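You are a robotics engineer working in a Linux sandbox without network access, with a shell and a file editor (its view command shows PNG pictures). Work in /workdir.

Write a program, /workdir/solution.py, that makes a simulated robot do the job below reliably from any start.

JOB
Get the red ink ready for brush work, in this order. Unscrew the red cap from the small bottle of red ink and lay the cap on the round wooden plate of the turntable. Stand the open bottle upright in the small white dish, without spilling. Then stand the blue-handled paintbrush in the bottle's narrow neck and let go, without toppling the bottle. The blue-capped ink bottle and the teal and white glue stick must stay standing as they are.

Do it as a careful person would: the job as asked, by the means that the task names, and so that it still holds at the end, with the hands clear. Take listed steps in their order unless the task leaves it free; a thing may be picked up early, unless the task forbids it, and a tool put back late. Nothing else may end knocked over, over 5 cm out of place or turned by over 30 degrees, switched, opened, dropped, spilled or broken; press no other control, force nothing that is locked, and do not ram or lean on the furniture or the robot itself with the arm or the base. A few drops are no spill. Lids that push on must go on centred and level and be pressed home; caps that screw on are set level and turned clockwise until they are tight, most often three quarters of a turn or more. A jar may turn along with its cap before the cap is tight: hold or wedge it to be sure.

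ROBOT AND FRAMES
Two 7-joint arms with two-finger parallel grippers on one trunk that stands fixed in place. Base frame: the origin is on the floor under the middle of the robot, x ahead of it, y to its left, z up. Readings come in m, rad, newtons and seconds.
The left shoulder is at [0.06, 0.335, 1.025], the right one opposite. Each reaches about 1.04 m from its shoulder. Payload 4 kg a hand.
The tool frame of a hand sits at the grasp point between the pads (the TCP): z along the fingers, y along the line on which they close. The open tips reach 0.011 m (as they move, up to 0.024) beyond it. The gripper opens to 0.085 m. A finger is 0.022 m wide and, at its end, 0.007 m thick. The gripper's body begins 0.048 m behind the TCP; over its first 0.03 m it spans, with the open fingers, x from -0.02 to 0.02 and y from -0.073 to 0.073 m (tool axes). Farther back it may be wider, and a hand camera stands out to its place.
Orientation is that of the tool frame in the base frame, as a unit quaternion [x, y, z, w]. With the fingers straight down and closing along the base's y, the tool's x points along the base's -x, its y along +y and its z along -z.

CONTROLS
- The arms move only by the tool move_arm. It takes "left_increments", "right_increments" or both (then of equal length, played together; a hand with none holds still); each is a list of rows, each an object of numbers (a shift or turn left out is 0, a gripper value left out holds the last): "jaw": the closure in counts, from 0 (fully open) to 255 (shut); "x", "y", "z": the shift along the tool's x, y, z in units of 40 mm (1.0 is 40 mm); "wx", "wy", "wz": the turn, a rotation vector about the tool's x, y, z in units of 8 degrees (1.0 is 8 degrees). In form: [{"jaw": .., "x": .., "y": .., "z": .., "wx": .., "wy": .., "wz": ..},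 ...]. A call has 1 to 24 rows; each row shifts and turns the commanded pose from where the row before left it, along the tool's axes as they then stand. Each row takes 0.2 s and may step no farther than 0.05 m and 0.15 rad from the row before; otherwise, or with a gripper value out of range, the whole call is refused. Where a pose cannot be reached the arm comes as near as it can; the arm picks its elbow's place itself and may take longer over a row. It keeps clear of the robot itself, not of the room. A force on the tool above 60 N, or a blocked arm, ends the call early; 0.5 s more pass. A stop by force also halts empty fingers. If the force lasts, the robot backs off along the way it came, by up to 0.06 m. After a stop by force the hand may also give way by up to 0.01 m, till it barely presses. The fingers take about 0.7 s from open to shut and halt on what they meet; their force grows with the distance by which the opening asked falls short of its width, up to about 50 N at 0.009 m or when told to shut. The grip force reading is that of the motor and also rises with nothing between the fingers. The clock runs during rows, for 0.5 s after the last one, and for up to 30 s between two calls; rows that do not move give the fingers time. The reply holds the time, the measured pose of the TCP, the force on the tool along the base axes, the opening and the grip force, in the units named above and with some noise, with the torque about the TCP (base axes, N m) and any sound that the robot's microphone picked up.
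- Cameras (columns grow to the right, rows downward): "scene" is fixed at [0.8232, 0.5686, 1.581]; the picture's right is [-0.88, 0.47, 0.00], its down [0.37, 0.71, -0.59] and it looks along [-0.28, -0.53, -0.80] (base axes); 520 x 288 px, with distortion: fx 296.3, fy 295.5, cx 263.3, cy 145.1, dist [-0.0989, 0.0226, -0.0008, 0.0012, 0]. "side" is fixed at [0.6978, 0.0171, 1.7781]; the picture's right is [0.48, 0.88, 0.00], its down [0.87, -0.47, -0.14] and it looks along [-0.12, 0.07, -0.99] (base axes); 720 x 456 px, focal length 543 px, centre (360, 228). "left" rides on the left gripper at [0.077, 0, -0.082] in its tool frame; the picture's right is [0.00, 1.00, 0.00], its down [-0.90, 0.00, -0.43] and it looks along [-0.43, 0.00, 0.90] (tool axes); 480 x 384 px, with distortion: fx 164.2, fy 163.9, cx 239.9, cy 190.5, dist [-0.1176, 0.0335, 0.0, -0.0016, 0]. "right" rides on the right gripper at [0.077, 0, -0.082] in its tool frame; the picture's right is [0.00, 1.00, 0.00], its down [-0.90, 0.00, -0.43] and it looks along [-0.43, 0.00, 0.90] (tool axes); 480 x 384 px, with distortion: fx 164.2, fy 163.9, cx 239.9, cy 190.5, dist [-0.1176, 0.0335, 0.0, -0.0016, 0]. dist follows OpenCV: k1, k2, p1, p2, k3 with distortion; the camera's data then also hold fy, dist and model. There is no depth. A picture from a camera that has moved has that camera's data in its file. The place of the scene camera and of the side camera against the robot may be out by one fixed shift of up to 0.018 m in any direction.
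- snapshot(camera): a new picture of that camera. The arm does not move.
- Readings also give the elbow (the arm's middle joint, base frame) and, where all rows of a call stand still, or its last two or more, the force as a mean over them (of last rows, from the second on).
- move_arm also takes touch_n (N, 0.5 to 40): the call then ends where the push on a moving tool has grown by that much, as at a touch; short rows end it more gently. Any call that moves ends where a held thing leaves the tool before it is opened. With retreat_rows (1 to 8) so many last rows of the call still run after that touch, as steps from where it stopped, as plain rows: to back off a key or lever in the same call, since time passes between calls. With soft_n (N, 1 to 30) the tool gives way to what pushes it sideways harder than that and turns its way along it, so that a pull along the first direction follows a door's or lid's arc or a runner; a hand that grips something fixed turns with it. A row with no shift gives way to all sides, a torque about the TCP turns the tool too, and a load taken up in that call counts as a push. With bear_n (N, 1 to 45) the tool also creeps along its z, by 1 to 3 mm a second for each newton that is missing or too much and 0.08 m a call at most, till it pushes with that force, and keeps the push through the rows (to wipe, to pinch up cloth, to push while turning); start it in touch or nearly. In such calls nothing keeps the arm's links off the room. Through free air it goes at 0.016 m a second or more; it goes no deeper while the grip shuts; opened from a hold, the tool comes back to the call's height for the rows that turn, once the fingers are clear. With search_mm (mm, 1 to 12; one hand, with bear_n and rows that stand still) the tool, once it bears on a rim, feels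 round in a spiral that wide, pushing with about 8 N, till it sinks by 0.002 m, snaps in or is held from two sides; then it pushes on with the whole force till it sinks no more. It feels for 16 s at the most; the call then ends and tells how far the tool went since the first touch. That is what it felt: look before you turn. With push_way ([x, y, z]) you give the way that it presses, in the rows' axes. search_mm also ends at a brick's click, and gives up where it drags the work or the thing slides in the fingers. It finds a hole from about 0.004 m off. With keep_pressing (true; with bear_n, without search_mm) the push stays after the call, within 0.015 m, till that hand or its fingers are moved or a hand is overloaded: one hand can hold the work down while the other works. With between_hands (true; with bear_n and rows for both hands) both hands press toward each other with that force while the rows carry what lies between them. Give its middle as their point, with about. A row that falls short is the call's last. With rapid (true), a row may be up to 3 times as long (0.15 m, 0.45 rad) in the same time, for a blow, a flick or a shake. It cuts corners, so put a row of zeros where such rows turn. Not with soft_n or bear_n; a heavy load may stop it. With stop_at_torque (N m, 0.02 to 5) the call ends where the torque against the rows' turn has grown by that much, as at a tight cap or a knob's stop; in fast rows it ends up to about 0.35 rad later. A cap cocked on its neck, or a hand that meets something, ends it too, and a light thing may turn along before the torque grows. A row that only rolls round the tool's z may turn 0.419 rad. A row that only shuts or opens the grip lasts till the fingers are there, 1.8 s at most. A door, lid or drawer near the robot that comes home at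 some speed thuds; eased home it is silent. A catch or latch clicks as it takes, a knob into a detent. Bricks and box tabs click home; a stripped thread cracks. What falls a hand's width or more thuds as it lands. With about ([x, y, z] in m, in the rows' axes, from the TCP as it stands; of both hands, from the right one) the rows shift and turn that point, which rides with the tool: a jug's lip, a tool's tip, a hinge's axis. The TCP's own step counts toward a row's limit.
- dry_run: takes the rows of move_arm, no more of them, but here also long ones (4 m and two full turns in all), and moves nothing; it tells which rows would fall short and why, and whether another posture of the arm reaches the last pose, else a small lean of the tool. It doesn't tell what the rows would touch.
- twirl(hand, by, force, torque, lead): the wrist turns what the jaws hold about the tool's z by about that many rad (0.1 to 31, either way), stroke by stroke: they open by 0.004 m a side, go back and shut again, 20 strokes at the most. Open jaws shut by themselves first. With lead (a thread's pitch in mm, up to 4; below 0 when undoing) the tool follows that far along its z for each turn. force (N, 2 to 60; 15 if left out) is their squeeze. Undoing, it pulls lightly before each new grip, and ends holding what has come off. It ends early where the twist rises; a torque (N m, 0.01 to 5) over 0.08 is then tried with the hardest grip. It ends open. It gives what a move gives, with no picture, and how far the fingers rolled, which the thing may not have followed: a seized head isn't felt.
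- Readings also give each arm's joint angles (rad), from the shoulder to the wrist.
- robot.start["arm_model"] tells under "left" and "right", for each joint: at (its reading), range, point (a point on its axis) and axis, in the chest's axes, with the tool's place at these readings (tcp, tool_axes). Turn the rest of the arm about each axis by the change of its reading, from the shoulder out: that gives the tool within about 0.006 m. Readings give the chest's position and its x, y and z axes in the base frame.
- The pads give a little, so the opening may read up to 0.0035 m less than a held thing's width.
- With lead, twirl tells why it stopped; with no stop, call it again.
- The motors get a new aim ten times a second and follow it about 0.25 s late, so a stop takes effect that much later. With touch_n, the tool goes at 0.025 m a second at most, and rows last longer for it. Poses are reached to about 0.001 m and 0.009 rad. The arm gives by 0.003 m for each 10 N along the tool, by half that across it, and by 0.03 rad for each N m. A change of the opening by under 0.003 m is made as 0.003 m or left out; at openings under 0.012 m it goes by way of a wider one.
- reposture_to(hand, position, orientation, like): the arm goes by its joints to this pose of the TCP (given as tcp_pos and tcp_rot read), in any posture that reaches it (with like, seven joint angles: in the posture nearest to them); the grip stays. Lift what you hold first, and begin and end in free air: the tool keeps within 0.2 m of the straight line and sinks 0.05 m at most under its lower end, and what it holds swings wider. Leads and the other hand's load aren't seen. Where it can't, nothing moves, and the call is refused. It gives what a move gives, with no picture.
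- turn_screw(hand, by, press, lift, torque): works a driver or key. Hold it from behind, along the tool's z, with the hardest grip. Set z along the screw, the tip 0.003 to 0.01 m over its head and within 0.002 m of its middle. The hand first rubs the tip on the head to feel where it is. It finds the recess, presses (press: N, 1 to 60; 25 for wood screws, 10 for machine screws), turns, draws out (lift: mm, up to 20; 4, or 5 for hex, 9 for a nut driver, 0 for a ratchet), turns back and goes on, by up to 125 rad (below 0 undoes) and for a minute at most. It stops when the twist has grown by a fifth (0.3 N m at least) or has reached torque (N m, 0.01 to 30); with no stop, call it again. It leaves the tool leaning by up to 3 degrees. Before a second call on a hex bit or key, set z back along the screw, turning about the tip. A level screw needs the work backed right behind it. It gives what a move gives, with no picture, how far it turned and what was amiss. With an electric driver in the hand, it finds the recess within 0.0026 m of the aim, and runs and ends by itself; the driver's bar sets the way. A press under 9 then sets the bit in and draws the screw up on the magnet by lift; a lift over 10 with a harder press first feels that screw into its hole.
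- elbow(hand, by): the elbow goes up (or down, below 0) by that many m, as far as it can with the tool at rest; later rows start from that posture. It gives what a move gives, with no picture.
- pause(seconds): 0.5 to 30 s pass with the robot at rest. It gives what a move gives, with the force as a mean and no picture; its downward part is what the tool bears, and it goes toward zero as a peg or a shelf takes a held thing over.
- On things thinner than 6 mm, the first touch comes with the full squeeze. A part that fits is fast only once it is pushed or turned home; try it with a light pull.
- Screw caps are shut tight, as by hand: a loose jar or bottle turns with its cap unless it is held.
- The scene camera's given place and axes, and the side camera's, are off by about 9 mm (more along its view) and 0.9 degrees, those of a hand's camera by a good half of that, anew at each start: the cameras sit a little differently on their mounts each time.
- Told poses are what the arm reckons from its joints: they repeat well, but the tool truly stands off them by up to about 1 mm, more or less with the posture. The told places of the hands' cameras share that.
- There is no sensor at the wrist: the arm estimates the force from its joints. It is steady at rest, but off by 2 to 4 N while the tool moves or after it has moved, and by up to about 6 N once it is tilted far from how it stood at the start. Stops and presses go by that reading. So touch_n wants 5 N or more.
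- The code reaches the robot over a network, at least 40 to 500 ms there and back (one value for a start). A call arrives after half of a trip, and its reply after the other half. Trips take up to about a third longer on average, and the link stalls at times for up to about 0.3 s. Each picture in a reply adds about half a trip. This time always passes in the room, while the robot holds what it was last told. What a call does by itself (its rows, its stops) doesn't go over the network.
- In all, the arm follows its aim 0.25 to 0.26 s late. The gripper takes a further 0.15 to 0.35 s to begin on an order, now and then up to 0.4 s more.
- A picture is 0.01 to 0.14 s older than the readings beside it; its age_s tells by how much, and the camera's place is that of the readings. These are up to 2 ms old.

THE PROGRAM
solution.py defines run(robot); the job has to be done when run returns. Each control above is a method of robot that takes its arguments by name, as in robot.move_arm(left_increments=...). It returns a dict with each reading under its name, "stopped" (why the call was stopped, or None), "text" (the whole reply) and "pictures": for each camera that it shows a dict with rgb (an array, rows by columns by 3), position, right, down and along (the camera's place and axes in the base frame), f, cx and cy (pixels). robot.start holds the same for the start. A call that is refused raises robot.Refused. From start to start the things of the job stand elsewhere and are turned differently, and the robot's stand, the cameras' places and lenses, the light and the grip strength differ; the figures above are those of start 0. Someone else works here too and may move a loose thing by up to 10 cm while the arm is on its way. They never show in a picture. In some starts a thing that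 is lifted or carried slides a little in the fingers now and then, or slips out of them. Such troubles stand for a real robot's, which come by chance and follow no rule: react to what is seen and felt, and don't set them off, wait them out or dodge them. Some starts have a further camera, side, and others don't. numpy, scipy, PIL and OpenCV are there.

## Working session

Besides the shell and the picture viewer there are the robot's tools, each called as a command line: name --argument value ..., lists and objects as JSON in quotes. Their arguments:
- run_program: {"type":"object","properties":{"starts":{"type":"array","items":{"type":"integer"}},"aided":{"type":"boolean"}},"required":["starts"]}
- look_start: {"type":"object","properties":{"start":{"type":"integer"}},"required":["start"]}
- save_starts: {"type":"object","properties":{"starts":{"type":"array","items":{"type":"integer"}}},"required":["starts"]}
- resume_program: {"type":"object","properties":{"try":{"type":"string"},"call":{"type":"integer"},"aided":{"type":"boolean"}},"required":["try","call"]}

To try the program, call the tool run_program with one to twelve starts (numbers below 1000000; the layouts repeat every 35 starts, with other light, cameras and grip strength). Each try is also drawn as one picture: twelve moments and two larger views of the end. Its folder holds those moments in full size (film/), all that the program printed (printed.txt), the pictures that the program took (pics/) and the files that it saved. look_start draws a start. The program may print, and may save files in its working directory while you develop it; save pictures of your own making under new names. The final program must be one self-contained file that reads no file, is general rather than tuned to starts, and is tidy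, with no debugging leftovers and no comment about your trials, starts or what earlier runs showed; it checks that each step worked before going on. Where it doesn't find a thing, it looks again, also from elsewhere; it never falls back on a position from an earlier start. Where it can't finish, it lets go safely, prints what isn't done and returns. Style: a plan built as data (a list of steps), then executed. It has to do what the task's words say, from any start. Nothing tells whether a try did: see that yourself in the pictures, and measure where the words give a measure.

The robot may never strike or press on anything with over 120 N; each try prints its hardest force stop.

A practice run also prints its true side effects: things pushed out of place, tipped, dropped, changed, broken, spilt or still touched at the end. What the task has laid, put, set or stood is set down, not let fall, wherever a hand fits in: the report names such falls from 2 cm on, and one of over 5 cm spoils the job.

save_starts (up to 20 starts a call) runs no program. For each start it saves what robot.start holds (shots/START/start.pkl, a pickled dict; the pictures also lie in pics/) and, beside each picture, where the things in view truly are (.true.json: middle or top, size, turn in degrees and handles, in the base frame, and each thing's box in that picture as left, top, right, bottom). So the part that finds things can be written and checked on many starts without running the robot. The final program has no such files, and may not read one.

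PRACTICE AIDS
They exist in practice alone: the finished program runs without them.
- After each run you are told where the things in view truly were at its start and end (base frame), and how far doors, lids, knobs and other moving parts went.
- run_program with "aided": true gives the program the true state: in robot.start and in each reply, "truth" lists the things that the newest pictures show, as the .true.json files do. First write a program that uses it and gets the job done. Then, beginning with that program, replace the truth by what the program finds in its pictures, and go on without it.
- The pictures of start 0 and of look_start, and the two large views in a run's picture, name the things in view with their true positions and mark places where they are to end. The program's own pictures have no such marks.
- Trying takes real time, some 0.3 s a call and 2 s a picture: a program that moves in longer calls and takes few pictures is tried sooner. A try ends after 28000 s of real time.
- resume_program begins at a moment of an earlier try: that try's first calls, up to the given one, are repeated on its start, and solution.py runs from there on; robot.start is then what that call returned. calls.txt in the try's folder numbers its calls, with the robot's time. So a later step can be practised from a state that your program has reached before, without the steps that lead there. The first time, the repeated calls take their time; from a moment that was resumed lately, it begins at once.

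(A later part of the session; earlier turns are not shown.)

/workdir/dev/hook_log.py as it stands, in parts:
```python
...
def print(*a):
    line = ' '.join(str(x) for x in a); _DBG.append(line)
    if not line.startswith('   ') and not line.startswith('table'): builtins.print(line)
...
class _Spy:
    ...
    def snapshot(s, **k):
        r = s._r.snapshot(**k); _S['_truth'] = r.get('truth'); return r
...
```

```bash
cd /workdir; cat dev/hook_log.py; cat dev/build.sh; cat dev/ed.py; cat dev/fault.sh; sed -n 120,200p runs/029_start1032/calls.txt | tr '\n' ';'
```

```text
# ---------------- development hook (truth in place of vision, logging)
import pickle, sys, traceback
np.set_printoptions(suppress=True, precision=4, linewidth=200)
LOG = []
DETAIL = False
import builtins
_DBG = []
def print(*a):
    line = ' '.join(str(x) for x in a); _DBG.append(line)
    if not line.startswith('   ') and not line.startswith('table'): builtins.print(line)
_S = {}
def _caller():
    f = sys._getframe(2); out = []
    while f and f.f_code.co_name != 'run':
        out.append(f.f_code.co_name); f = f.f_back
    return '<'.join(out)
_look0 = Job.look
class _Spy:
    def __init__(s, r): s._r = r
    def __getattr__(s, k): return getattr(s._r, k)
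    def snapshot(s, **k):
        r = s._r.snapshot(**k); _S['_truth'] = r.get('truth'); return r
def _look(self, arm):
    v = _look0(self, arm); pic = v.picture; v.truth = _S['_truth']; v.n = len(LOG)
    small = dict(pic); small['rgb'] = cv2.imencode('.png', np.asarray(pic['rgb']))[1]
    LOG.append(dict(hand=arm.name, pic=small, truth=v.truth, who=_caller(), place=arm.place, frame=arm.frame, opening=arm.opening, table=self.table,
                    things={k: np.array(x) for k, x in self.things.items()}, load=None if not arm.load else tuple(arm.load),
                    other=(self.other(arm).pose, self.other(arm).opening, None if not self.other(arm).load else tuple(self.other(arm).load))))
    _track(v.truth, len(LOG) - 1, _caller())
    return v
Job.look = _look
def _ids(truth):
    out = {}
    for kind, names in (('ink bottle', ('red', 'blue')), ('ink bottle cap', ('cap', 'bluecap'))):
        L = [t for t in truth if t['name'] == kind]
        if names[0] not in _S: 
            if len(L) == 2: L.sort(key=lambda t: -t['centre'][1]); out.update(zip(names, L))
            continue
        d = lambda t, n: np.linalg.norm(np.subtract(t['centre'], _S[n]['centre']))
        if len(L) == 2: L.sort(key=lambda t: d(t, names[1])); out[names[1]], out[names[0]] = L
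        elif L: out[names[1] if d(L[0], names[1]) < .01 else names[0]] = L[0]
    for t in truth:
        k = {'mixing dish': 'dish', 'ink brush': 'brush', 'glue stick': 'glue stick', 'turntable plate': 'plate'}.get(t['name'])
        if k and not (k == 'brush' and t['size'][0] < .0105): out[k] = t
    return out
def _track(truth, n, who):
    if truth is None: return
    I = _ids(truth); LOG[-1]['ids'] = I
    for k, t in I.items():
        if k in _S and k != 'bluecap' and (np.abs(np.subtract(t['centre'], _S[k]['centre'])).max() > .0015 or abs(t.get('tilt', 0) - _S[k].get('tilt', 0)) > 2):
            print('   T', n, who[:40], k, t['centre'], t.get('yaw'), t.get('tilt'))
        _S[k] = t
def _true(name):
    t = _S.get({'closed bottle': 'red', 'open bottle': 'red', 'blue bottle': 'blue'}.get(name, name))
    if t is None: return None
    return np.array(t['centre']) - UP * {'closed bottle': .028, 'open bottle': .028, 'blue bottle': .028, 'cap': .0065, 'dish': .015, 'plate': .038, 'glue stick': .048, 'brush': 0}[name]
_note = Job.note
def _note2(self, name, view, *a, **k):
    before = self.things.get(name); r = _note(self, name, view, *a, **k); c = _caller()
    if self.things.get(name) is not before or not c.startswith('refresh'):
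        T = _true(name); e = None if T is None or name not in self.things else ((self.middle(name) - T) * 1000).round(1)
        print('   note', view.n, c[:50], name, 'seen' if r else 'UNSEEN', 'upd' if self.things.get(name) is not before else '', 'err', e, 'BAD' if r and e is not None and abs(e).max() > 9 else '')
    return r
Job.note = _note2
_locate = locate
def locate(job, views):
    _locate(job, views)
    print('   located table %.4f' % job.table, {k: None if _true(k) is None else ((job.middle(k) - _true(k))[:2] * 1000).round(1).tolist() for k in job.things})
_fh = Job.find_held
def _fh2(self, view, arm):
    b = _fh(self, view, arm); ref = arm.located(arm.load.points[[0, -1]]); T = _true('brush')
    print('   held', view.n, None if b is None else (((b - ref)[0] * 1000).round(1), None if T is None else ((b.mean(0) - T) * 1000).round(1)))
    return b
Job.find_held = _fh2
_play = Arm.play
def _play2(self, rows, **o):
    r = _play(self, rows, **o)
    if DETAIL and 'unscrew' in _caller() and 'take' not in _caller() and 'travel' not in _caller(): print('     ', _caller()[:12], self.place, self.read('wrist_force'), self.readings['right_tcp_pos'], self.readings['left_ft_torque'][2])
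    if r: print('   stop', self.name, _caller()[:60], self.place, self.read('wrist_force'), self.readings['stopped'][:200].replace('the force on the tool changed by as much as was asked', 'TOUCH').split(';')[0])
    return r
Arm.play = _play2
_shut = Arm.shut
def _shut2(self):
    w = _shut(self); print('   shut', self.name, w, self.pose.round(4), self.read('wrist_force'), self.readings['time_s']); return w
Arm.shut = _shut2
_untw = Arm.untwist
def _untw2(self):
    a = self.read('joint angles'); _untw(self); b = self.read('joint angles')
    print('   joints', self.name, a.round(2), *(('->', b.round(2)) if abs(a - b).max() > .05 else ()))
    if abs(a[0]) > 1.2 or a[5] < 0: print('UNTWIST', self.name, a.round(2), b.round(2), _caller()[:50])
Arm.untwist = _untw2
_run = run
def run(robot):
    if 'truth' in robot.start: _S.update(_ids(robot.start['truth']))
    try: _run(_Spy(robot))
    except Exception: print(traceback.format_exc())
    finally: pickle.dump(LOG, open('log.pkl', 'wb')); open('debug.txt', 'w').write('\n'.join(_DBG) + '\n')
#!/bin/bash
cd /workdir/dev
cat src/[0-9]_*.py > core.py
if [ -n "$1" ]; then cat core.py hook_$1.py > ../solution.py; else cp core.py ../solution.py; fi
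python3 -c "import ast;ast.parse(open('/workdir/solution.py').read())"
def sub(f,a,b):
    f='/workdir/dev/'+f
    s=open(f).read(); assert s.count(a)==1,(f,a,s.count(a)); open(f,'w').write(s.replace(a,b))
def cut(f,a,b,new):
    f='/workdir/dev/'+f
    s=open(f).read(); i=s.index(a); j=s.index(b,i); open(f,'w').write(s[:i]+new+s[j:])
#!/bin/bash
cd /workdir/dev
python3 - "$1" "${2:-0}" <<'PY'
import sys
open('hook_fault.py','w').write(open('hook_fault_t.py').read().replace('__FAULTS__',sys.argv[1]).replace('__SEED__',sys.argv[2]))
PY
./build.sh fault
120 191.1 s dry_run;121 194.0 s move_arm;122 194.2 s snapshot;123 194.5 s dry_run;124 196.9 s move_arm;125 197.9 s move_arm;126 198.2 s snapshot;127 198.7 s dry_run;128 200.2 s move_arm;129 200.4 s snapshot;130 200.8 s dry_run;131 202.6 s move_arm;132 202.7 s snapshot;133 203.2 s dry_run;134 205.4 s move_arm;135 205.6 s snapshot;136 206.0 s dry_run;137 209.1 s move_arm;138 209.3 s snapshot;139 209.7 s dry_run;140 213.0 s move_arm;141 213.2 s snapshot;142 214.9 s move_arm;143 216.3 s move_arm;144 216.5 s dry_run;145 220.2 s move_arm;146 220.5 s dry_run;147 220.8 s dry_run;148 225.7 s move_arm;149 226.9 s move_arm;150 227.2 s snapshot;151 229.8 s move_arm;152 230.0 s snapshot;153 231.2 s move_arm;154 234.3 s move_arm;155 235.8 s move_arm;156 236.9 s move_arm;157 237.3 s dry_run;158 237.5 s dry_run;159 242.8 s move_arm;160 243.7 s move_arm;161 243.9 s snapshot;162 244.8 s dry_run;163 245.1 s dry_run;164 250.6 s move_arm;165 252.3 s move_arm;166 253.4 s move_arm;167 253.6 s snapshot;168 254.7 s move_arm;169 256.0 s move_arm;170 256.9 s move_arm;171 258.2 s move_arm;172 259.4 s move_arm;173 259.7 s dry_run;174 259.9 s dry_run;175 265.4 s move_arm;176 266.9 s move_arm;177 267.8 s move_arm;178 268.0 s snapshot;179 269.0 s dry_run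;180 269.2 s dry_run;181 274.7 s move_arm;182 276.8 s move_arm;183 277.8 s move_arm;184 278.0 s snapshot;185 279.4 s move_arm;186 280.7 s move_arm;187 281.6 s move_arm;188 283.2 s move_arm;189 284.2 s move_arm;190 284.6 s dry_run;191 284.8 s dry_run;192 290.3 s move_arm;193 292.2 s move_arm;194 293.1 s move_arm;195 293.3 s snapshot;196 294.3 s dry_run;197 294.5 s dry_run;198 300.2 s move_arm;199 302.3 s move_arm;200 303.2 s move_arm;
```

```bash
cd /workdir/dev; sed -i 's/^DETAIL = False/DETAIL = True/' hook_log.py; ./build.sh log; cat src/2_vision.py | head -380
```

```text
# ------------------------------------------------------------------ pictures

def grid(xs, ys, z):
    return np.stack(np.broadcast_arrays(xs[:, None], ys[None, :], z), -1)


def ticks(reach, step):
    return np.arange(-reach, reach + step / 2, step)


def blur(image, sigma):
    return cv2.GaussianBlur(image, (0, 0), sigma)


def ramp(values, low, high):
    return np.clip((values - low) / (high - low), 0, 1)


# A camera's corrections: a shift in the base frame, its mount's shift and turn in its own axes,
# and its colour cast.
Camera = namedtuple("Camera", "shift mount cast", defaults=(np.zeros(3), np.zeros(6), np.zeros(2)))

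CAMERA = np.array([0.077, 0.0, -0.082])     # in the tool frame
WOOD = np.array([0.26, 0.33])               # the logarithms of red over green and green over blue


class View:
    """A picture with its corrected camera."""

    def __init__(self, picture, camera=Camera()):
        self.picture = picture
        self.logs = np.log(np.asarray(picture["rgb"], np.float32) + 8)
        self.clear = np.ones(self.logs.shape[:2], np.float32)   # 0 where a hand is in the way
        self.lens = np.array([[picture["f"], 0, picture["cx"]],
                              [0, picture.get("fy", picture["f"]), picture["cy"]], [0, 0, 1.0]])
        self.dist = np.array(picture.get("dist", np.zeros(5)), float)
        self.correct(camera)

    def correct(self, camera):
        told = np.column_stack([self.picture[key] for key in ("right", "down", "along")])
        self.eye = self.picture["position"] + camera.shift + told @ camera.mount[:3]
        self.axes = told @ Rotation.from_rotvec(camera.mount[3:]).as_matrix()
        self.cast = camera.cast

    def slant(self, point):
        """How far from straight down a point is seen."""
        return np.degrees(np.arccos(unit(self.eye - point)[..., 2]))

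    def project(self, points):
        local = (points - self.eye) @ self.axes
        depth = np.maximum(local[..., 2], 1e-4)
        x, y = local[..., 0] / depth, local[..., 1] / depth
        k1, k2, p1, p2, k3 = self.dist
        r2 = x * x + y * y
        radial = 1 + r2 * (k1 + r2 * (k2 + r2 * k3))
        u = x * radial + 2 * p1 * x * y + p2 * (r2 + 2 * x * x)
        v = y * radial + p1 * (r2 + 2 * y * y) + 2 * p2 * x * y
        return np.clip(np.stack([u, v], -1) * self.lens.diagonal()[:2] + self.lens[:2, 2], -1e4, 1e4)

    def on_plane(self, pixels, z):
        """The points of a level plane that these pixels show."""
        flat = cv2.undistortPointsIter(pixels.reshape(-1, 1, 2), self.lens, self.dist, None, None,
                                       (cv2.TERM_CRITERIA_COUNT, 20, 0))[:, 0]
        rays = np.c_[flat, np.ones(len(flat))] @ self.axes.T
        return self.eye + rays * (z - self.eye[2]) / rays[:, 2:]

    def sample(self, image, points, blend=cv2.INTER_LINEAR):
        """An image's values where a 2-D array of points shows; 0 outside the picture."""
        pixels = self.project(points).astype(np.float32)
        return cv2.remap(image, pixels[..., 0], pixels[..., 1], blend)

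    def shows(self, points):
        return self.sample(self.clear, points) > 0.99

    def cover(self, points):
        """Marks what a convex body hides."""
        rays = points - self.eye
        far = np.linalg.norm(rays, axis=1)
        ahead = points[(rays @ self.axes[:, 2] > 0.2 * far) & (far > 0.045)]
        if len(ahead) > 2:
            cv2.fillConvexPoly(self.clear, cv2.convexHull(self.project(ahead).astype(np.int32)), 0)

    @cached_property
    def wood(self):
        """The logarithms of red, green and blue that the wood has in this picture."""
        wooden = (self.clear > 0) & (self.logs[..., 0] - self.logs[..., 2] > 0.25)
        return np.median(self.logs[wooden] if wooden.any() else self.logs[0], axis=0)

    @cached_property
    def shades(self):
        """How much each pixel has of each shade that marks a thing. A step of 1 is a clear edge."""
        red, green, blue = cv2.split(blur(self.logs, 0.5))
        warm, yellow = red - green - float(self.cast[0]), green - blue - float(self.cast[1])
        light = (red + green + blue) / 3 - self.wood.mean()
        reddish = ramp(np.minimum(warm, warm - yellow), 0.05, 0.3)
        return {"red": reddish,
                "blue": ramp(-yellow, 0.0, 0.2),
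                "teal": ramp(np.minimum(-warm, yellow - warm), 0.05, 0.3),
                "white": ramp(light, -0.6, -0.2) * ramp(abs(warm) + abs(yellow), 0.42, 0.22),
                "straw": blur(yellow - 1.3 * warm, 1.0) / 0.04,
                "ink": (1.2 * reddish - light / 0.4) * ramp(yellow, -0.35, -0.15)}


# ------------------------------------------------------------------ calibration

def table_height(views, low, high):
    """The height of the level plane on which the views agree best."""
    xs, ys = np.arange(0.55, 0.95, 0.004), np.arange(-0.45, 0.45, 0.004)
    layers = [np.dstack([view.logs[..., 0] - view.logs[..., 2], view.logs.max(axis=2) > 4.6]) for view in views]

    def agreement(z):
        details = []
        for view, layer in zip(views, layers):
            tint, lit = cv2.split(view.sample(layer, grid(xs, ys, z)))
            lit = (cv2.erode(lit, np.ones((3, 3))) > 0.9).astype(np.float32)
            fine, coarse = (blur(tint * lit, s) / (blur(lit, s) + 1e-4) for s in (2, 10))
            detail = ((fine - coarse) * lit).ravel()
            details.append(detail / (np.linalg.norm(detail) + 1e-9))
        return np.linalg.norm(np.sum(details, axis=0))

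    return float(max(np.arange(low, high, 0.005), key=agreement))


def best_match(patch, window):
    """How far from a window's middle a patch fits, in cells, and that shift's weight; or None."""
    fit = cv2.matchTemplate(window, patch, cv2.TM_CCOEFF_NORMED).astype(float)
    peak = np.array(np.unravel_index(fit.argmax(), fit.shape))
    if fit.max() < 0.7 or peak.min() == 0 or peak.max() == len(fit) - 1:
        return None
    top = fit[peak[0] - 1:peak[0] + 2, peak[1] - 1:peak[1] + 2]
    twist = (top[0, 0] + top[2, 2] - top[0, 2] - top[2, 0]) / 4
    bend = -np.array([[top[:, 1] @ [1, -2, 1], twist], [twist, top[1] @ [1, -2, 1]]])
    if np.linalg.eigvalsh(bend)[0] < 0.005:
        return None
    slope = np.array([top[2, 1] - top[0, 1], top[1, 2] - top[1, 0]]) / 2
    return peak - len(fit) // 2 + np.linalg.solve(bend, slope), np.linalg.cholesky(bend / 0.15).T


def grain_matches(views, table, reach, cell=0.0015, half=14):
    """Spots of the table that two views share: their two numbers, two pixels and a weight."""
    x, y, _ = np.mean([view.eye for view in views], axis=0)
    points = grid(x + np.arange(-0.3, 0.4, cell), y + np.arange(-0.4, 0.4, cell), table)
    grains, usable = [], []
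    for view in views:
        flat = view.sample(view.logs.mean(axis=2), points, cv2.INTER_CUBIC)
        seen = view.shows(points) & (view.slant(points) < 60)
        grains.append(blur(flat, 1.2) - blur(flat, 5))
        usable.append(cv2.erode(seen.astype(np.uint8), np.ones((2 * half + 9, 2 * half + 9))))
    wide = half + reach
    for a, b in combinations(range(len(views)), 2):
        for i, j in product(*(range(wide, size - wide, half) for size in points.shape[:2])):
            if usable[a][i, j] and usable[b][i, j]:
                match = best_match(grains[a][i - half:i + half + 1, j - half:j + half + 1],
                                   grains[b][i - wide:i + wide + 1, j - wide:j + wide + 1])
                if match:
                    there = points[i, j] + np.r_[cell * match[0], 0]
                    yield (a, b), (views[a].project(points[i, j]), views[b].project(there)), match[1]


def align(views, camera, table):
    """Adjusts a camera's mount and the table's height till the views agree on the table.
    Gives the number of spots that then agree, the camera and the height."""
    def apply(state):
        for view in views:
            view.correct(camera._replace(mount=state[:6]))

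    def misses(state):
        apply(state)
        spots = np.zeros((len(numbers), 2, 3))
        for number in np.unique(numbers):
            spots[numbers == number] = views[number].on_plane(pixels[numbers == number], state[6])
        gaps = np.einsum("nij,nj->ni", weights, spots[:, 0, :2] - spots[:, 1, :2])
        return np.r_[1000 * gaps.ravel(), state[:6] / 0.02]

    best = np.r_[camera.mount, table]
    for reach, tolerance in ((14, 3.0), (5, 1.0), (3, 0.6)):
        apply(best)
        matches = list(grain_matches(views, best[6], reach))
        if not matches:
            return 0, camera, table
        numbers, pixels, weights = map(np.array, zip(*matches))
        best = least_squares(misses, best, loss="cauchy", f_scale=tolerance, x_scale=0.01).x
    agreeing = abs(misses(best)[:-6]).reshape(-1, 2).max(axis=1) < 1
    return agreeing.sum(), camera._replace(mount=best[:6]), best[6]


def calibrate(views, poses, table):
    """Corrects a hand's views from these poses, and gives the camera and the table's height.
    Of the level planes near that height, the table is the one of which they share the most."""
    shift = np.mean(placed(CAMERA[None], poses) - [view.picture["position"] for view in views], axis=0)
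    cast = -np.diff(np.mean([view.wood for view in views], axis=0)) - WOOD
    fits = [align(views, Camera(shift, np.zeros(6), cast), table + lower) for lower in (0, -0.025, -0.05)]
    agreeing, camera, table = max(fits, key=lambda fit: fit[0])
    if agreeing < 120:
        raise Trouble("a hand's pictures do not agree on the table")
    for view in views:
        view.correct(camera)
    return camera, table


# ------------------------------------------------------------------ finding round things

# A part of a round thing that stands out by a shade, the most slant at which it shows, and how
# much it counts in placing the thing.
Mark = namedtuple("Mark", "shade profile slant weight", defaults=(56, 1))
Sighting = namedtuple("Sighting", "score place")

CAP_ON = [(0.016, 0.046), (0.016, 0.059)]
MARKS = {
    "closed bottle": [Mark("red", CAP_ON)],
    "blue bottle": [Mark("blue", CAP_ON)],
    "cap": [Mark("red", PROFILES["cap"])],
    "glue stick": [Mark("teal", [(0.0125, 0.062), (0.0125, 0.097)])],
    "dish": [Mark("white", PROFILES["dish"])],
    "plate": [Mark("straw", PROFILES["plate"])],
    "open bottle": [Mark("ink", [(0.019, 0.009), (0.019, 0.033)], 42), Mark("ink", [(0.0105, 0.048)], 20, 2)],
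}


def outline(view, points, count=48):
    """Points spread round a convex body's outline in a view, and at each a step of one pixel outward."""
    rays = unit(points - view.eye)
    sight = unit(rays.mean(axis=0))
    across = square_to(sight)
    corners = ConvexHull(rays @ across.T / (rays @ sight)[:, None]).vertices
    loop = np.r_[corners, corners[0]]
    arc = np.r_[0, np.cumsum(np.linalg.norm(np.diff(rays[loop], axis=0), axis=1))]
    rim = np.column_stack([np.interp(np.arange(count) * arc[-1] / count, arc, c) for c in points[loop].T])
    rays = rim - view.eye
    outward = unit(np.cross(np.roll(rim, 1, axis=0) - np.roll(rim, -1, axis=0), rays))
    outward *= -np.sign(outward @ sight)[:, None]
    return rim, outward * np.linalg.norm(rays, axis=1, keepdims=True) / view.lens[0, 0]


def contrast(view, mark, place, shifts, depths):
    """For each shift from a place, how well a mark stands out there, so many pixels from its outline."""
    rim, outward = outline(view, place + rings(mark.profile, 48))
    shade, rims, scores = view.shades[mark.shade], rim + shifts[:, None], []
    for depth in depths:
        inner, outer = rims - depth * outward, rims + depth * outward
        seen = view.shows(inner) & view.shows(outer)
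        steps = np.clip(view.sample(shade, inner) - view.sample(shade, outer), -1, 1)
        scores.append((steps * seen).sum(axis=1) / np.maximum(seen.sum(axis=1), len(rim) / 2))
    return np.mean(scores, axis=0)


def fit_round(view, marks, place):
    """The best place for a round thing near a guess, at the guess's height."""
    marks = [mark for mark in marks if view.slant(place + mark.profile[-1][1] * UP) < mark.slant]
    if not marks:
        return Sighting(0.0, place)
    for reach, step, depths in ((0.018, 0.002, (3,)), (0.0036, 0.0004, (1, 2, 3))):
        shifts = grid(ticks(reach, step), ticks(reach, step), 0).reshape(-1, 3)
        scores = np.average([contrast(view, mark, place, shifts, depths) for mark in marks],
                            axis=0, weights=[mark.weight for mark in marks])
        place = place + shifts[(scores - 12 * np.linalg.norm(shifts, axis=1)).argmax()]
    score = np.mean([contrast(view, mark, place, np.zeros((1, 3)), (2, 3)) for mark in marks])
    return Sighting(float(score), place)


def in_plain_view(view, mark, place):
    """Whether a mark at this place shows nearly whole, and well within its slant."""
    rim = place + rings(mark.profile)
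    return view.shows(rim[None]).mean() > 0.75 and view.slant(rim.mean(axis=0)) < mark.slant - 10


def likely_discs(view, mark, middle, reach, count=3, cell=0.004):
    """The points, level with a middle and within reach of it, most like the middle of a mark."""
    radius = max(mark.profile)[0]
    points = middle + grid(ticks(reach + radius, cell), ticks(reach + radius, cell), 0)
    shade = np.where(view.shows(points), view.sample(view.shades[mark.shade], points), np.nan)
    total = np.zeros(shade.shape)
    for way in rings([(1 / cell, 0)], 32)[:, :2]:
        inner, outer = (np.roll(shade, np.round(way * (radius + d)).astype(int), (0, 1)) for d in (-0.007, 0.007))
        total += np.nan_to_num(np.clip(inner - outer, -1, 1)) / 32
    total[(np.linalg.norm(points - middle, axis=2) > reach) | (view.slant(points) > mark.slant)] = 0
    peaks = (total == cv2.dilate(total, np.ones((11, 11)))) & (total > 0.15)
    return points[peaks][np.argsort(-total[peaks])[:count]]


def mark_height(name):
    return np.mean([height for _, height in MARKS[name][0].profile])


def meeting_point(eyes, points):
    """Where most of the lines of sight from these eyes through these points meet."""
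    ways, start = unit(points - eyes), np.median(points, axis=0)

    def misses(point):
        return np.r_[np.cross(ways, point - eyes).ravel(), 0.1 * (point[2] - start[2])]

    return least_squares(misses, start, loss="cauchy", f_scale=0.002, x_scale=0.01).x


# ------------------------------------------------------------------ finding the brush

# A straight blue handle: where it begins, the way toward its other end, how clear that
# beginning is, how white it is before it, and how much of a whole handle follows.
Handle = namedtuple("Handle", "collar way step ferrule length")


def blue_lines(view, middle, plane, reach, cell=0.0015):
    """Thin blue lines on the plane through a middle that two unit vectors span, as (point, way)."""
    flat = grid(ticks(reach, cell), ticks(reach, cell), 0)[..., :2]
    points = middle + flat @ plane
    blue = view.sample(view.shades["blue"], points) * view.shows(points)
    thin = cv2.morphologyEx(blue, cv2.MORPH_TOPHAT, cv2.getStructuringElement(cv2.MORPH_ELLIPSE, (13, 13)))
    count, labels = cv2.connectedComponents((thin > 0.25).astype(np.uint8))
    spots, weights, labels = flat[labels > 0], thin[labels > 0], labels[labels > 0]
    for label in range(1, count):
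        on_line = labels == label
        if on_line.sum() * cell ** 2 < 1e-4:
            continue
        for _ in range(3):
            centre = np.average(spots[on_line], axis=0, weights=weights[on_line])
            spreads, ways = np.linalg.eigh(np.cov(spots[on_line].T, aweights=weights[on_line]))
            across, along = ways.T
            on_line = (abs((spots - centre) @ across) < 0.007) & (abs((spots - centre) @ along) < 0.11)
            if spreads[1] < 0.008 ** 2 or on_line.sum() < 20:
                break
        else:
            yield middle + centre @ plane, along @ plane


def running_mean(values, seen, first, last):
    """At each sample, the mean of those from so many to so many further on; NaN where few are seen."""
    total, count = (np.roll(np.convolve(row, np.ones(last - first), "same"), -(first + last) // 2)
                    for row in (values * seen, seen))
    return total / np.where(count >= 0.7 * min(last - first, 50), count, np.nan)


def find_handles(view, middle, plane, reach):
    """Each blue line on a plane, read both ways as the brush's handle."""
    for point, along in blue_lines(view, middle, plane, reach):
        sideways = np.outer([-0.01, -0.002, 0, 0.002, 0.01], np.cross(along, np.cross(*plane)))
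        for way in (along, -along):
            line = point + np.outer(ticks(0.16, 0.001), way)
            strip = line[:, None] + sideways
            seen = view.shows(strip[:, 1:4]).all(axis=1)
            blue = view.sample(view.shades["blue"], strip[:, 1:4]).mean(axis=1)
            white = view.sample(view.shades["white"], strip) @ [-1 / 2, 1 / 3, 1 / 3, 1 / 3, -1 / 2]
            step, ferrule, length = np.nan_to_num([
                running_mean(blue, seen, 0, 14) - running_mean(blue, seen, -14, 0),
                running_mean(white, seen, -26, -4), running_mean(blue, seen, 0, 130)])
            at = step[:161].argmax()
            yield Handle(line[at], way, step[at], ferrule[at], length[at])


def upright(brush):
    return brush[1, 2] - brush[0, 2] > 0.12


def brush_from(collar, way):
    """The brush's tip and end."""
    return collar + np.outer([-BRUSH_HEAD, BRUSH_LENGTH - BRUSH_HEAD], way)
```

run_program --starts '[1032]' --aided true

```text
start 1032: the program ran to its end; ended at 318 s after 213 calls; force stops 0; side effects: none; picture: runs/030_start1032/film.png
truly, at the start (base frame, m): ink bottle middle [0.72, -0.1, 0.778], turned -90.0 degrees; turntable top [0.65, 0.28, 0.795], turned -90.0 degrees; mixing dish middle [0.593, 0.095, 0.765], turned -113.0 degrees; ink brush middle [0.67, -0.31, 0.755], turned -90.0 degrees; ink bottle middle [0.76, -0.21, 0.778], turned -90.0 degrees; glue stick middle [0.761, 0.349, 0.798], turned -147.0 degrees; turntable plate middle [0.65, 0.28, 0.788], turned to -0.0 degrees (shut 0.0, open 360.0); model turntable middle [0.65, 0.28, 0.765], turned -90.0 degrees; ink bottle cap middle [0.72, -0.1, 0.803], turned -90.0 degrees
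truly, at the end (base frame, m): ink bottle middle [0.594, 0.095, 0.785], turned -90.0 degrees; turntable top [0.65, 0.28, 0.795], turned -90.0 degrees; mixing dish middle [0.593, 0.095, 0.765], turned -113.0 degrees; ink brush middle [0.609, 0.106, 0.849], turned -178.0 degrees; ink bottle middle [0.76, -0.21, 0.778], turned -90.0 degrees; glue stick middle [0.761, 0.349, 0.798], turned -147.0 degrees; ink bottle cap middle [0.651, 0.282, 0.801], turned -42.0 degrees; turntable plate middle [0.65, 0.28, 0.788], turned to 0.0 degrees (shut 0.0, open 360.0); model turntable middle [0.65, 0.28, 0.765], turned -90.0 degrees; ink bottle cap middle [0.76, -0.21, 0.803], turned -90.0 degrees
truly, parts that move: turntable plate turns from 0 (shut) to 360 (open) degrees: -0 at the start, -0 to -0 on the way, 0 at the end
The job is done.
```

```bash
cd /workdir; grep -n "^      \|shut\|stop" runs/030_start1032/debug.txt | head -120; echo; diff <(cut -d' ' -f4 runs/029_start1032/calls.txt | head -115) <(cut -d' ' -f4 runs/030_start1032/calls.txt | head -115) | head -20; sed -n 74,120p runs/030_start1032/calls.txt | tr '\n' ';'
```

```text
9:   shut left 0.0312 [  0.7129  -0.0959   0.8202 -33.3245  24.729 ] [-0.1 -0.1 -0.5] 82.9
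12:   stop left move<feel_toward<set_down<bring_bottle<attempt [ 0.6294 -0.0465  0.8201] [-1.  -0.4  1.2] stopped in row 7 (left hand): TOUCH
19:   shut right 0.0407 [ 0.6276 -0.061   0.7766 50.0193 65.6789] [1.9 1.2 1.8] 115.0
20:      move<unscrew [ 0.6336 -0.0526  0.8461] [-0.7 -1.5  0.6] [0.6275, -0.061, 0.7766] -0.05
21:      move<feel_to [ 0.6347 -0.0522  0.8216] [0.2 0.2 0.5] [0.6276, -0.0609, 0.7766] 0.0
22:      shut<_shut2< [ 0.6348 -0.052   0.8226] [0.3 0.6 0.6] [0.6278, -0.0612, 0.7766] -0.01
23:   shut left 0.0312 [ 0.6348 -0.052   0.8226 19.9232  0.0595] [0.3 0.6 0.6] 125.9
24:      nudge<unscre [ 0.6355 -0.052   0.8231] [ 2.4 -1.3  1.5] [0.6272, -0.0606, 0.7766] -0.11
25:      nudge<cap_is [ 0.6357 -0.052   0.8251] [ 3.4 -1.8 -3.2] [0.6274, -0.0605, 0.7785] -0.05
26:      nudge<cap_is [ 0.6355 -0.0515  0.8273] [ 3.4 -1.6 -6.7] [0.6276, -0.0598, 0.7808] -0.07
27:      nudge<cap_is [ 0.6355 -0.052   0.8232] [ 2.3 -2.3 -0.1] [0.6271, -0.0604, 0.7768] -0.03
28:      open<unscrew [ 0.6355 -0.052   0.8233] [ 0.3 -0.8  0.9] [0.6284, -0.0617, 0.7765] 0.0
29:      nudge<unscre [ 0.6355 -0.0521  0.8239] [ 0.9 -1.6 -1.6] [0.6279, -0.0612, 0.7765] 0.02
30:      move<settle< [ 0.6352 -0.052   0.8218] [ 0.2 -1.  -0.4] [0.6279, -0.0612, 0.7765] -0.07
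31:      shut<_shut2< [ 0.6351 -0.0516  0.8219] [-0.3 -0.2  0.3] [0.6281, -0.0614, 0.7765] -0.04
32:   shut left 0.0312 [ 0.6351 -0.0516  0.8219 20.0357  0.073 ] [-0.3 -0.2  0.3] 138.4
33:      nudge<unscre [ 0.6353 -0.0518  0.8221] [ 3.  -1.   1.2] [0.627, -0.0606, 0.7765] 0.03
34:      nudge<cap_is [ 0.6356 -0.0518  0.8244] [ 4.4 -2.1 -3.6] [0.6272, -0.0604, 0.7788] 0.14
35:      nudge<cap_is [ 0.6355 -0.052   0.8224] [ 3.8 -1.6 -0.4] [0.6274, -0.0607, 0.7764] 0.03
36:      open<unscrew [ 0.6352 -0.0515  0.8224] [ 1.6 -0.1  0.9] [0.6283, -0.0616, 0.7764] 0.11
37:      nudge<unscre [ 0.6352 -0.0516  0.8223] [-0.5 -0.6  0.8] [0.6278, -0.0612, 0.7764] -0.11
38:      shut<_shut2< [ 0.6353 -0.0515  0.8227] [-0.6 -0.2  1.3] [0.6279, -0.0612, 0.7764] -0.11
39:   shut left 0.0317 [ 0.6353 -0.0515  0.8227 19.8101  0.1129] [-0.6 -0.2  1.3] 148.4
40:      nudge<unscre [ 0.6352 -0.0518  0.8231] [ 2.9  1.6 -0.3] [0.6272, -0.0609, 0.7766] 0.03
41:      nudge<cap_is [ 0.6355 -0.0515  0.8251] [ 3.3  0.7 -4.5] [0.6273, -0.0604, 0.7786] -0.07
42:      nudge<cap_is [ 0.6356 -0.0518  0.8232] [ 2.5  0.3 -1.1] [0.6274, -0.0611, 0.7767] -0.02
43:      open<unscrew [ 0.635  -0.0519  0.8226] [ 0.   0.9 -0.1] [0.6282, -0.0615, 0.7765] 0.01
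44:      nudge<unscre [ 0.6357 -0.0518  0.8232] [ 1.4 -0.4 -0.9] [0.6278, -0.0612, 0.7765] 0.14
45:      shut<_shut2< [ 0.6356 -0.0516  0.8232] [ 1.   0.3 -0.5] [0.6279, -0.0612, 0.7765] 0.1
46:   shut left 0.0312 [ 0.6356 -0.0516  0.8232 19.923   0.    ] [ 1.   0.3 -0.5] 158.4
47:      nudge<unscre [ 0.6356 -0.052   0.8237] [2.9 0.3 0.1] [0.6272, -0.061, 0.7765] -0.09
48:      nudge<cap_is [ 0.6354 -0.0515  0.8265] [ 3.7 -0.4 -5.4] [0.6272, -0.0604, 0.779] -0.05
49:      nudge<cap_is [ 0.6356 -0.0516  0.8237] [ 3.  -1.4 -0.7] [0.6274, -0.0609, 0.7766] 0.02
50:      open<unscrew [ 0.6353 -0.0515  0.8235] [ 1.1 -0.3 -0.5] [0.6284, -0.0618, 0.7765] 0.02
51:      nudge<unscre [ 0.6351 -0.0514  0.8235] [-0.5 -0.6  0. ] [0.6279, -0.0613, 0.7765] 0.02
52:      shut<_shut2< [ 0.6348 -0.0518  0.8239] [-0.8 -0.1  0.5] [0.6279, -0.0613, 0.7765] 0.03
53:   shut left 0.0312 [ 0.6348 -0.0518  0.8239 20.1488 -0.2456] [-0.8 -0.1  0.5] 168.4
54:      nudge<unscre [ 0.6356 -0.052   0.8243] [ 1.8 -0.1  0.4] [0.6273, -0.0605, 0.7766] -0.15
55:      nudge<cap_is [ 0.6353 -0.0519  0.8264] [ 2.9 -1.4 -4.1] [0.6271, -0.0602, 0.7783] -0.1
56:      nudge<cap_is [ 0.6352 -0.051   0.8282] [ 3.7 -2.1 -7.7] [0.6271, -0.0595, 0.7805] -0.01
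57:      nudge<cap_is [ 0.6354 -0.052   0.8242] [ 1.7 -1.1 -1.3] [0.6275, -0.0604, 0.7767] 0.0
58:      open<unscrew [ 0.6352 -0.0514  0.8244] [-0.5 -0.2  0.4] [0.6281, -0.0615, 0.7764] -0.06
59:      nudge<unscre [ 0.6356 -0.0519  0.8254] [ 0.3 -1.6 -0.2] [0.6278, -0.0612, 0.7764] 0.06
60:      move<settle< [ 0.6348 -0.051   0.8236] [ 0.5 -0.8  0. ] [0.6278, -0.0612, 0.7764] 0.01
61:      shut<_shut2< [ 0.6349 -0.0514  0.8231] [ 0.8 -1.2  0.1] [0.6277, -0.061, 0.7764] 0.02
62:   shut left 0.0317 [ 0.6349 -0.0514  0.8231 20.1484 -0.2055] [ 0.8 -1.2  0.1] 180.9
63:      nudge<unscre [ 0.6352 -0.0514  0.8236] [ 2.4 -3.5 -0.1] [0.6269, -0.0599, 0.7767] -0.08
64:      nudge<cap_is [ 0.6352 -0.0513  0.8254] [ 2.3 -3.8 -4. ] [0.6269, -0.0598, 0.7782] -0.14
65:      nudge<cap_is [ 0.6347 -0.051   0.8278] [ 3.  -4.6 -7.8] [0.6265, -0.0591, 0.7807] -0.13
66:      nudge<cap_is [ 0.6353 -0.0517  0.8238] [ 1.3 -3.8 -1.1] [0.6272, -0.0603, 0.7767] -0.09
67:      open<unscrew [ 0.6346 -0.0512  0.8248] [-0.3 -1.9  0.5] [0.6283, -0.0612, 0.7765] 0.06
68:      nudge<unscre [ 0.6351 -0.0512  0.8246] [ 1.5 -0.8  1.1] [0.6279, -0.0609, 0.7765] -0.06
69:      shut<_shut2< [ 0.6351 -0.0514  0.8247] [ 1.7 -1.2  1.5] [0.6277, -0.0608, 0.7765] -0.09
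70:   shut left 0.0312 [ 0.6351 -0.0514  0.8247 19.8104  0.1523] [ 1.7 -1.2  1.5] 192.4
71:      nudge<unscre [ 0.635  -0.0513  0.8254] [ 3.4 -1.6  0.4] [0.6271, -0.0605, 0.7766] -0.11
72:      nudge<cap_is [ 0.6351 -0.0514  0.8304] [ 2.1 -1.4 -0.3] [0.628, -0.0612, 0.7766] -0.05
73:      nudge<cap_is [ 0.6347 -0.051   0.8359] [ 1.3 -0.5 -0.4] [0.6282, -0.0614, 0.7766] -0.04
74:      move<lift<un [ 0.6347 -0.0509  0.8604] [ 1.  -0.3 -0.3] [0.628, -0.0612, 0.7766] -0.05
79:   stop left move<feel_toward<set_down<lay_cap<attempt [0.6503 0.2802 0.8203] [ 0.2 -0.5  0.8] stopped in row 9 (left hand): TOUCH
87:   shut left 0.0405 [  0.6319  -0.0475   0.7874 -34.1841  20.076 ] [ 0.  -0.7  0.2] 241.3
90:   stop left move<feel_toward<set_down<stand_bottle<attempt [0.5888 0.0985 0.7946] [ 1.1  0.1 -0.4] stopped in row 14 (left hand): TOUCH
96:   stop right move<feel_toward<grip_brush<take_brush<attempt [ 0.6365 -0.3117  0.7759] [2.2 0.  2.6] stopped in row 8 (right hand): TOUCH
97:   shut right 0.0084 [ 0.6366 -0.3118  0.7771  3.515  35.0597] [1.6 0.8 0.7] 274.1
107:   stop right move<feel_toward<stand_brush<attempt [0.5783 0.0872 0.8905] [1.  3.5 1.6] stopped in row 6 (right hand): TOUCH

5d4
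< move_arm
14a14
> move_arm
24d23
< move_arm
32d30
< move_arm
38a37
> move_arm
42d40
< move_arm
69a68
> move_arm
112,113d110
< dry_run
< dry_run
115c112,115
< snapshot
---
74 115.2 s dry_run;75 119.6 s move_arm;76 120.5 s move_arm;77 121.9 s move_arm;78 124.4 s move_arm;79 125.9 s move_arm;80 128.2 s move_arm;81 129.5 s move_arm;82 130.8 s move_arm;83 132.5 s move_arm;84 133.8 s move_arm;85 136.1 s move_arm;86 136.9 s move_arm;87 138.4 s move_arm;88 140.7 s move_arm;89 142.0 s move_arm;90 143.3 s move_arm;91 144.6 s move_arm;92 147.1 s move_arm;93 148.4 s move_arm;94 150.7 s move_arm;95 151.9 s move_arm;96 153.2 s move_arm;97 154.6 s move_arm;98 156.9 s move_arm;99 158.4 s move_arm;100 160.7 s move_arm;101 162.0 s move_arm;102 163.2 s move_arm;103 164.6 s move_arm;104 166.9 s move_arm;105 168.4 s move_arm;106 170.7 s move_arm;107 172.0 s move_arm;108 173.3 s move_arm;109 175.0 s move_arm;110 176.3 s move_arm;111 178.6 s move_arm;112 179.7 s move_arm;113 180.9 s move_arm;114 183.2 s move_arm;115 184.5 s move_arm;116 185.8 s move_arm;117 187.5 s move_arm;118 188.8 s move_arm;119 191.1 s move_arm;120 192.4 s move_arm;
```

```bash
cd /workdir; cat > solution.py <<'EOF'
import numpy as np
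def show(tag, r):
    print(tag, r['time_s'], 'L', r['left_tcp_pos'], r['left_grip_width'], r['left_gripper_force'], r['left_wrist_force'], 'R', r['right_tcp_pos'], r['right_grip_width'], r['right_wrist_force'], r.get('stopped'))
    t = r.get('text','')
    if 'sound' in t or 'heard' in t: print([l for l in t.splitlines() if 'sound' in l or 'heard' in l])
    for x in r.get('truth') or []:
        if x['name'].startswith('ink bottle') and x['centre'][1] > -0.18: print('    ', x['name'], x['centre'], x.get('yaw'), x.get('tilt'))
def run(robot):
    show('start', robot.start)
    show('snap', robot.snapshot(camera='left'))
    for i in range(2):
        show('pull', robot.move_arm(left_increments=[{"z": -0.005/3/0.04, 'wz': 0.0}]*3))
    show('snap', robot.snapshot(camera='left'))
    show('lift', robot.move_arm(left_increments=[{"z": -0.025/4/0.04}]*4))
    show('snap', robot.snapshot(camera='left'))
    show('snap', robot.snapshot(camera='right'))
EOF
```

```text
(no output)
```

resume_program --try "runs/029_start1032" --call 106 --aided true

```text
start 1032: the program crashed; ended at 175 s after 1 calls; force stops 0; side effects: ink red is still touched; ink red/cap is still touched; picture: runs/031_start1032/film.png
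truly, at the start (base frame, m): ink bottle middle [0.72, -0.1, 0.778], turned -90.0 degrees; turntable top [0.65, 0.28, 0.795], turned -90.0 degrees; mixing dish middle [0.593, 0.095, 0.765], turned -113.0 degrees; ink brush middle [0.67, -0.31, 0.755], turned -90.0 degrees; ink bottle middle [0.76, -0.21, 0.778], turned -90.0 degrees; glue stick middle [0.761, 0.349, 0.798], turned -147.0 degrees; turntable plate middle [0.65, 0.28, 0.788], turned to -0.0 degrees (shut 0.0, open 360.0); model turntable middle [0.65, 0.28, 0.765], turned -90.0 degrees; ink bottle cap middle [0.72, -0.1, 0.803], turned -90.0 degrees
truly, at the end (base frame, m): ink bottle middle [0.636, -0.052, 0.778], turned -91.0 degrees; turntable top [0.65, 0.28, 0.795], turned -90.0 degrees; mixing dish middle [0.593, 0.095, 0.765], turned -113.0 degrees; ink brush middle [0.67, -0.31, 0.755], turned -90.0 degrees; ink bottle middle [0.76, -0.21, 0.778], turned -90.0 degrees; glue stick middle [0.761, 0.349, 0.798], turned -147.0 degrees; ink bottle cap middle [0.636, -0.051, 0.805], turned -151.0 degrees; ink bottle cap middle [0.76, -0.21, 0.803], turned -90.0 degrees; turntable plate middle [0.65, 0.28, 0.788], turned to -0.0 degrees (shut 0.0, open 360.0); graphite pencil middle [0.966, -0.123, 0.754], turned -2.0 degrees; model turntable middle [0.65, 0.28, 0.765], turned -90.0 degrees; dip pen middle [0.965, -0.177, 0.754], turned 95.0 degrees; ink brush middle [0.975, -0.234, 0.754], turned -95.0 degrees; ruler middle [0.96, -0.305, 0.751], turned 2.0 degrees; drawing sheet middle [1.0, 0.146, 0.75], its own corners [[0.852, 0.351, 0.75], [0.85, -0.059, 0.758], [1.148, -0.06, 0.754], [1.148, 0.36, 0.754]], 100% lying open
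truly, parts that move: turntable plate turns from 0 (shut) to 360 (open) degrees: -0 at the start, -0 to -0 on the way, -0 at the end
start 174.8 L [0.6357, -0.0531, 0.825] 0.0312 43.4 [1.3, 1.2, -1.0] R [0.6285, -0.0606, 0.7758] 0.0407 [-0.2, 1.4, 0.7] None
     ink bottle [0.636, -0.052, 0.778] -91.0 0
     ink bottle cap [0.636, -0.051, 0.805] -151.0 0
Traceback (most recent call last):
  File "solution.py", line 10, in run
    show('snap', robot.snapshot(camera='left'))
    ~~~~^^^^^^^^^^^^^^^^^^^^^^^^^^^^^^^^^^^^^^^
  File "solution.py", line 3, in show
    print(tag, r['time_s'], 'L', r['left_tcp_pos'], r['left_grip_width'], r['left_gripper_force'], r['left_wrist_force'], 'R', r['right_tcp_pos'], r['right_grip_width'], r['right_wrist_force'], r.get('stopped'))
               ~^^^^^^^^^^
KeyError: 'time_s'
```

```bash
cd /workdir; cat > solution.py <<'EOF'
import numpy as np
def show(tag, r):
    if 'time_s' in r: print(tag, r['time_s'], 'L', r['left_tcp_pos'], r['left_grip_width'], r['left_gripper_force'], r['left_wrist_force'], 'R', r['right_tcp_pos'], r['right_grip_width'], r['right_wrist_force'], r.get('stopped'))
    t = r.get('text','')
    if 'sound' in t or 'heard' in t: print([l for l in t.splitlines() if 'sound' in l or 'heard' in l])
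    for x in r.get('truth') or []:
        if x['name'].startswith('ink bottle') and x['centre'][1] > -0.18: print('    ', x['name'], x['centre'], x.get('yaw'), x.get('tilt'))
def run(robot):
    show('start', robot.start)
    for i in range(2):
        show('pull', robot.move_arm(left_increments=[{"z": -0.005/3/0.04, 'wz': 0.0}]*3))
    show('snap', robot.snapshot(camera='left'))
    show('lift', robot.move_arm(left_increments=[{"z": -0.025/4/0.04}]*4))
    show('snap', robot.snapshot(camera='left'))
    show('snap', robot.snapshot(camera='right'))
EOF
```

```text
(no output)
```

resume_program --try "runs/029_start1032" --call 106 --aided true

```text
start 1032: the program ran to its end; ended at 180 s after 6 calls; force stops 0; side effects: ink red is still touched; ink red/cap is still touched; picture: runs/032_start1032/film.png
truly, at the start (base frame, m): ink bottle middle [0.72, -0.1, 0.778], turned -90.0 degrees; turntable top [0.65, 0.28, 0.795], turned -90.0 degrees; mixing dish middle [0.593, 0.095, 0.765], turned -113.0 degrees; ink brush middle [0.67, -0.31, 0.755], turned -90.0 degrees; ink bottle middle [0.76, -0.21, 0.778], turned -90.0 degrees; glue stick middle [0.761, 0.349, 0.798], turned -147.0 degrees; turntable plate middle [0.65, 0.28, 0.788], turned to -0.0 degrees (shut 0.0, open 360.0); model turntable middle [0.65, 0.28, 0.765], turned -90.0 degrees; ink bottle cap middle [0.72, -0.1, 0.803], turned -90.0 degrees
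truly, at the end (base frame, m): ink bottle middle [0.635, -0.049, 0.786], turned -90.0 degrees; turntable top [0.65, 0.28, 0.795], turned -90.0 degrees; mixing dish middle [0.593, 0.095, 0.765], turned -113.0 degrees; ink brush middle [0.67, -0.31, 0.755], turned -90.0 degrees; ink bottle middle [0.76, -0.21, 0.778], turned -90.0 degrees; glue stick middle [0.761, 0.349, 0.798], turned -147.0 degrees; ink bottle cap middle [0.635, -0.049, 0.813], turned -151.0 degrees; ink bottle cap middle [0.76, -0.21, 0.803], turned -90.0 degrees; turntable plate middle [0.65, 0.28, 0.788], turned to -0.0 degrees (shut 0.0, open 360.0); graphite pencil middle [0.966, -0.123, 0.754], turned -2.0 degrees; model turntable middle [0.65, 0.28, 0.765], turned -90.0 degrees; dip pen middle [0.965, -0.177, 0.754], turned 95.0 degrees; ink brush middle [0.975, -0.234, 0.754], turned -95.0 degrees; ruler middle [0.96, -0.305, 0.751], turned 2.0 degrees; drawing sheet middle [1.0, 0.146, 0.75], its own corners [[0.852, 0.351, 0.75], [0.85, -0.059, 0.758], [1.148, -0.06, 0.754], [1.148, 0.36, 0.754]], 100% lying open
truly, parts that move: turntable plate turns from 0 (shut) to 360 (open) degrees: -0 at the start, -0 to -0 on the way, -0 at the end
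start 174.8 L [0.6357, -0.0531, 0.825] 0.0312 43.4 [1.3, 1.2, -1.0] R [0.6285, -0.0606, 0.7758] 0.0407 [-0.2, 1.4, 0.7] None
     ink bottle [0.636, -0.052, 0.778] -91.0 0
     ink bottle cap [0.636, -0.051, 0.805] -151.0 0
pull 176.0 L [0.6354, -0.0543, 0.8304] 0.0319 0.6 [1.8, -0.3, -2.4] R [0.6287, -0.0605, 0.7762] 0.0407 [-1.5, 2.0, 1.0] None
     ink bottle [0.636, -0.051, 0.779] -91.0 0
     ink bottle cap [0.636, -0.051, 0.806] -151.0 0
pull 177.3 L [0.6357, -0.054, 0.8329] 0.0317 43.7 [2.1, -0.3, -5.9] R [0.6289, -0.0599, 0.7784] 0.0407 [-0.3, 2.2, 5.1] None
     ink bottle [0.637, -0.051, 0.781] -91.0 0
     ink bottle cap [0.636, -0.051, 0.808] -151.0 0
     ink bottle [0.637, -0.051, 0.781] -91.0 0
     ink bottle cap [0.637, -0.051, 0.808] -151.0 0
lift 179.1 L [0.6342, -0.052, 0.8384] 0.0317 43.0 [4.6, -3.1, -14.8] R [0.6275, -0.0576, 0.784] 0.0407 [-3.0, 3.7, 14.1] None
     ink bottle [0.635, -0.049, 0.786] -90.0 1
     ink bottle cap [0.635, -0.049, 0.813] -151.0 1
     ink bottle [0.635, -0.049, 0.786] -90.0 1
     ink bottle cap [0.635, -0.049, 0.813] -151.0 1
     ink bottle [0.635, -0.049, 0.786] -90.0 1
     ink bottle cap [0.635, -0.049, 0.813] -151.0 1
```

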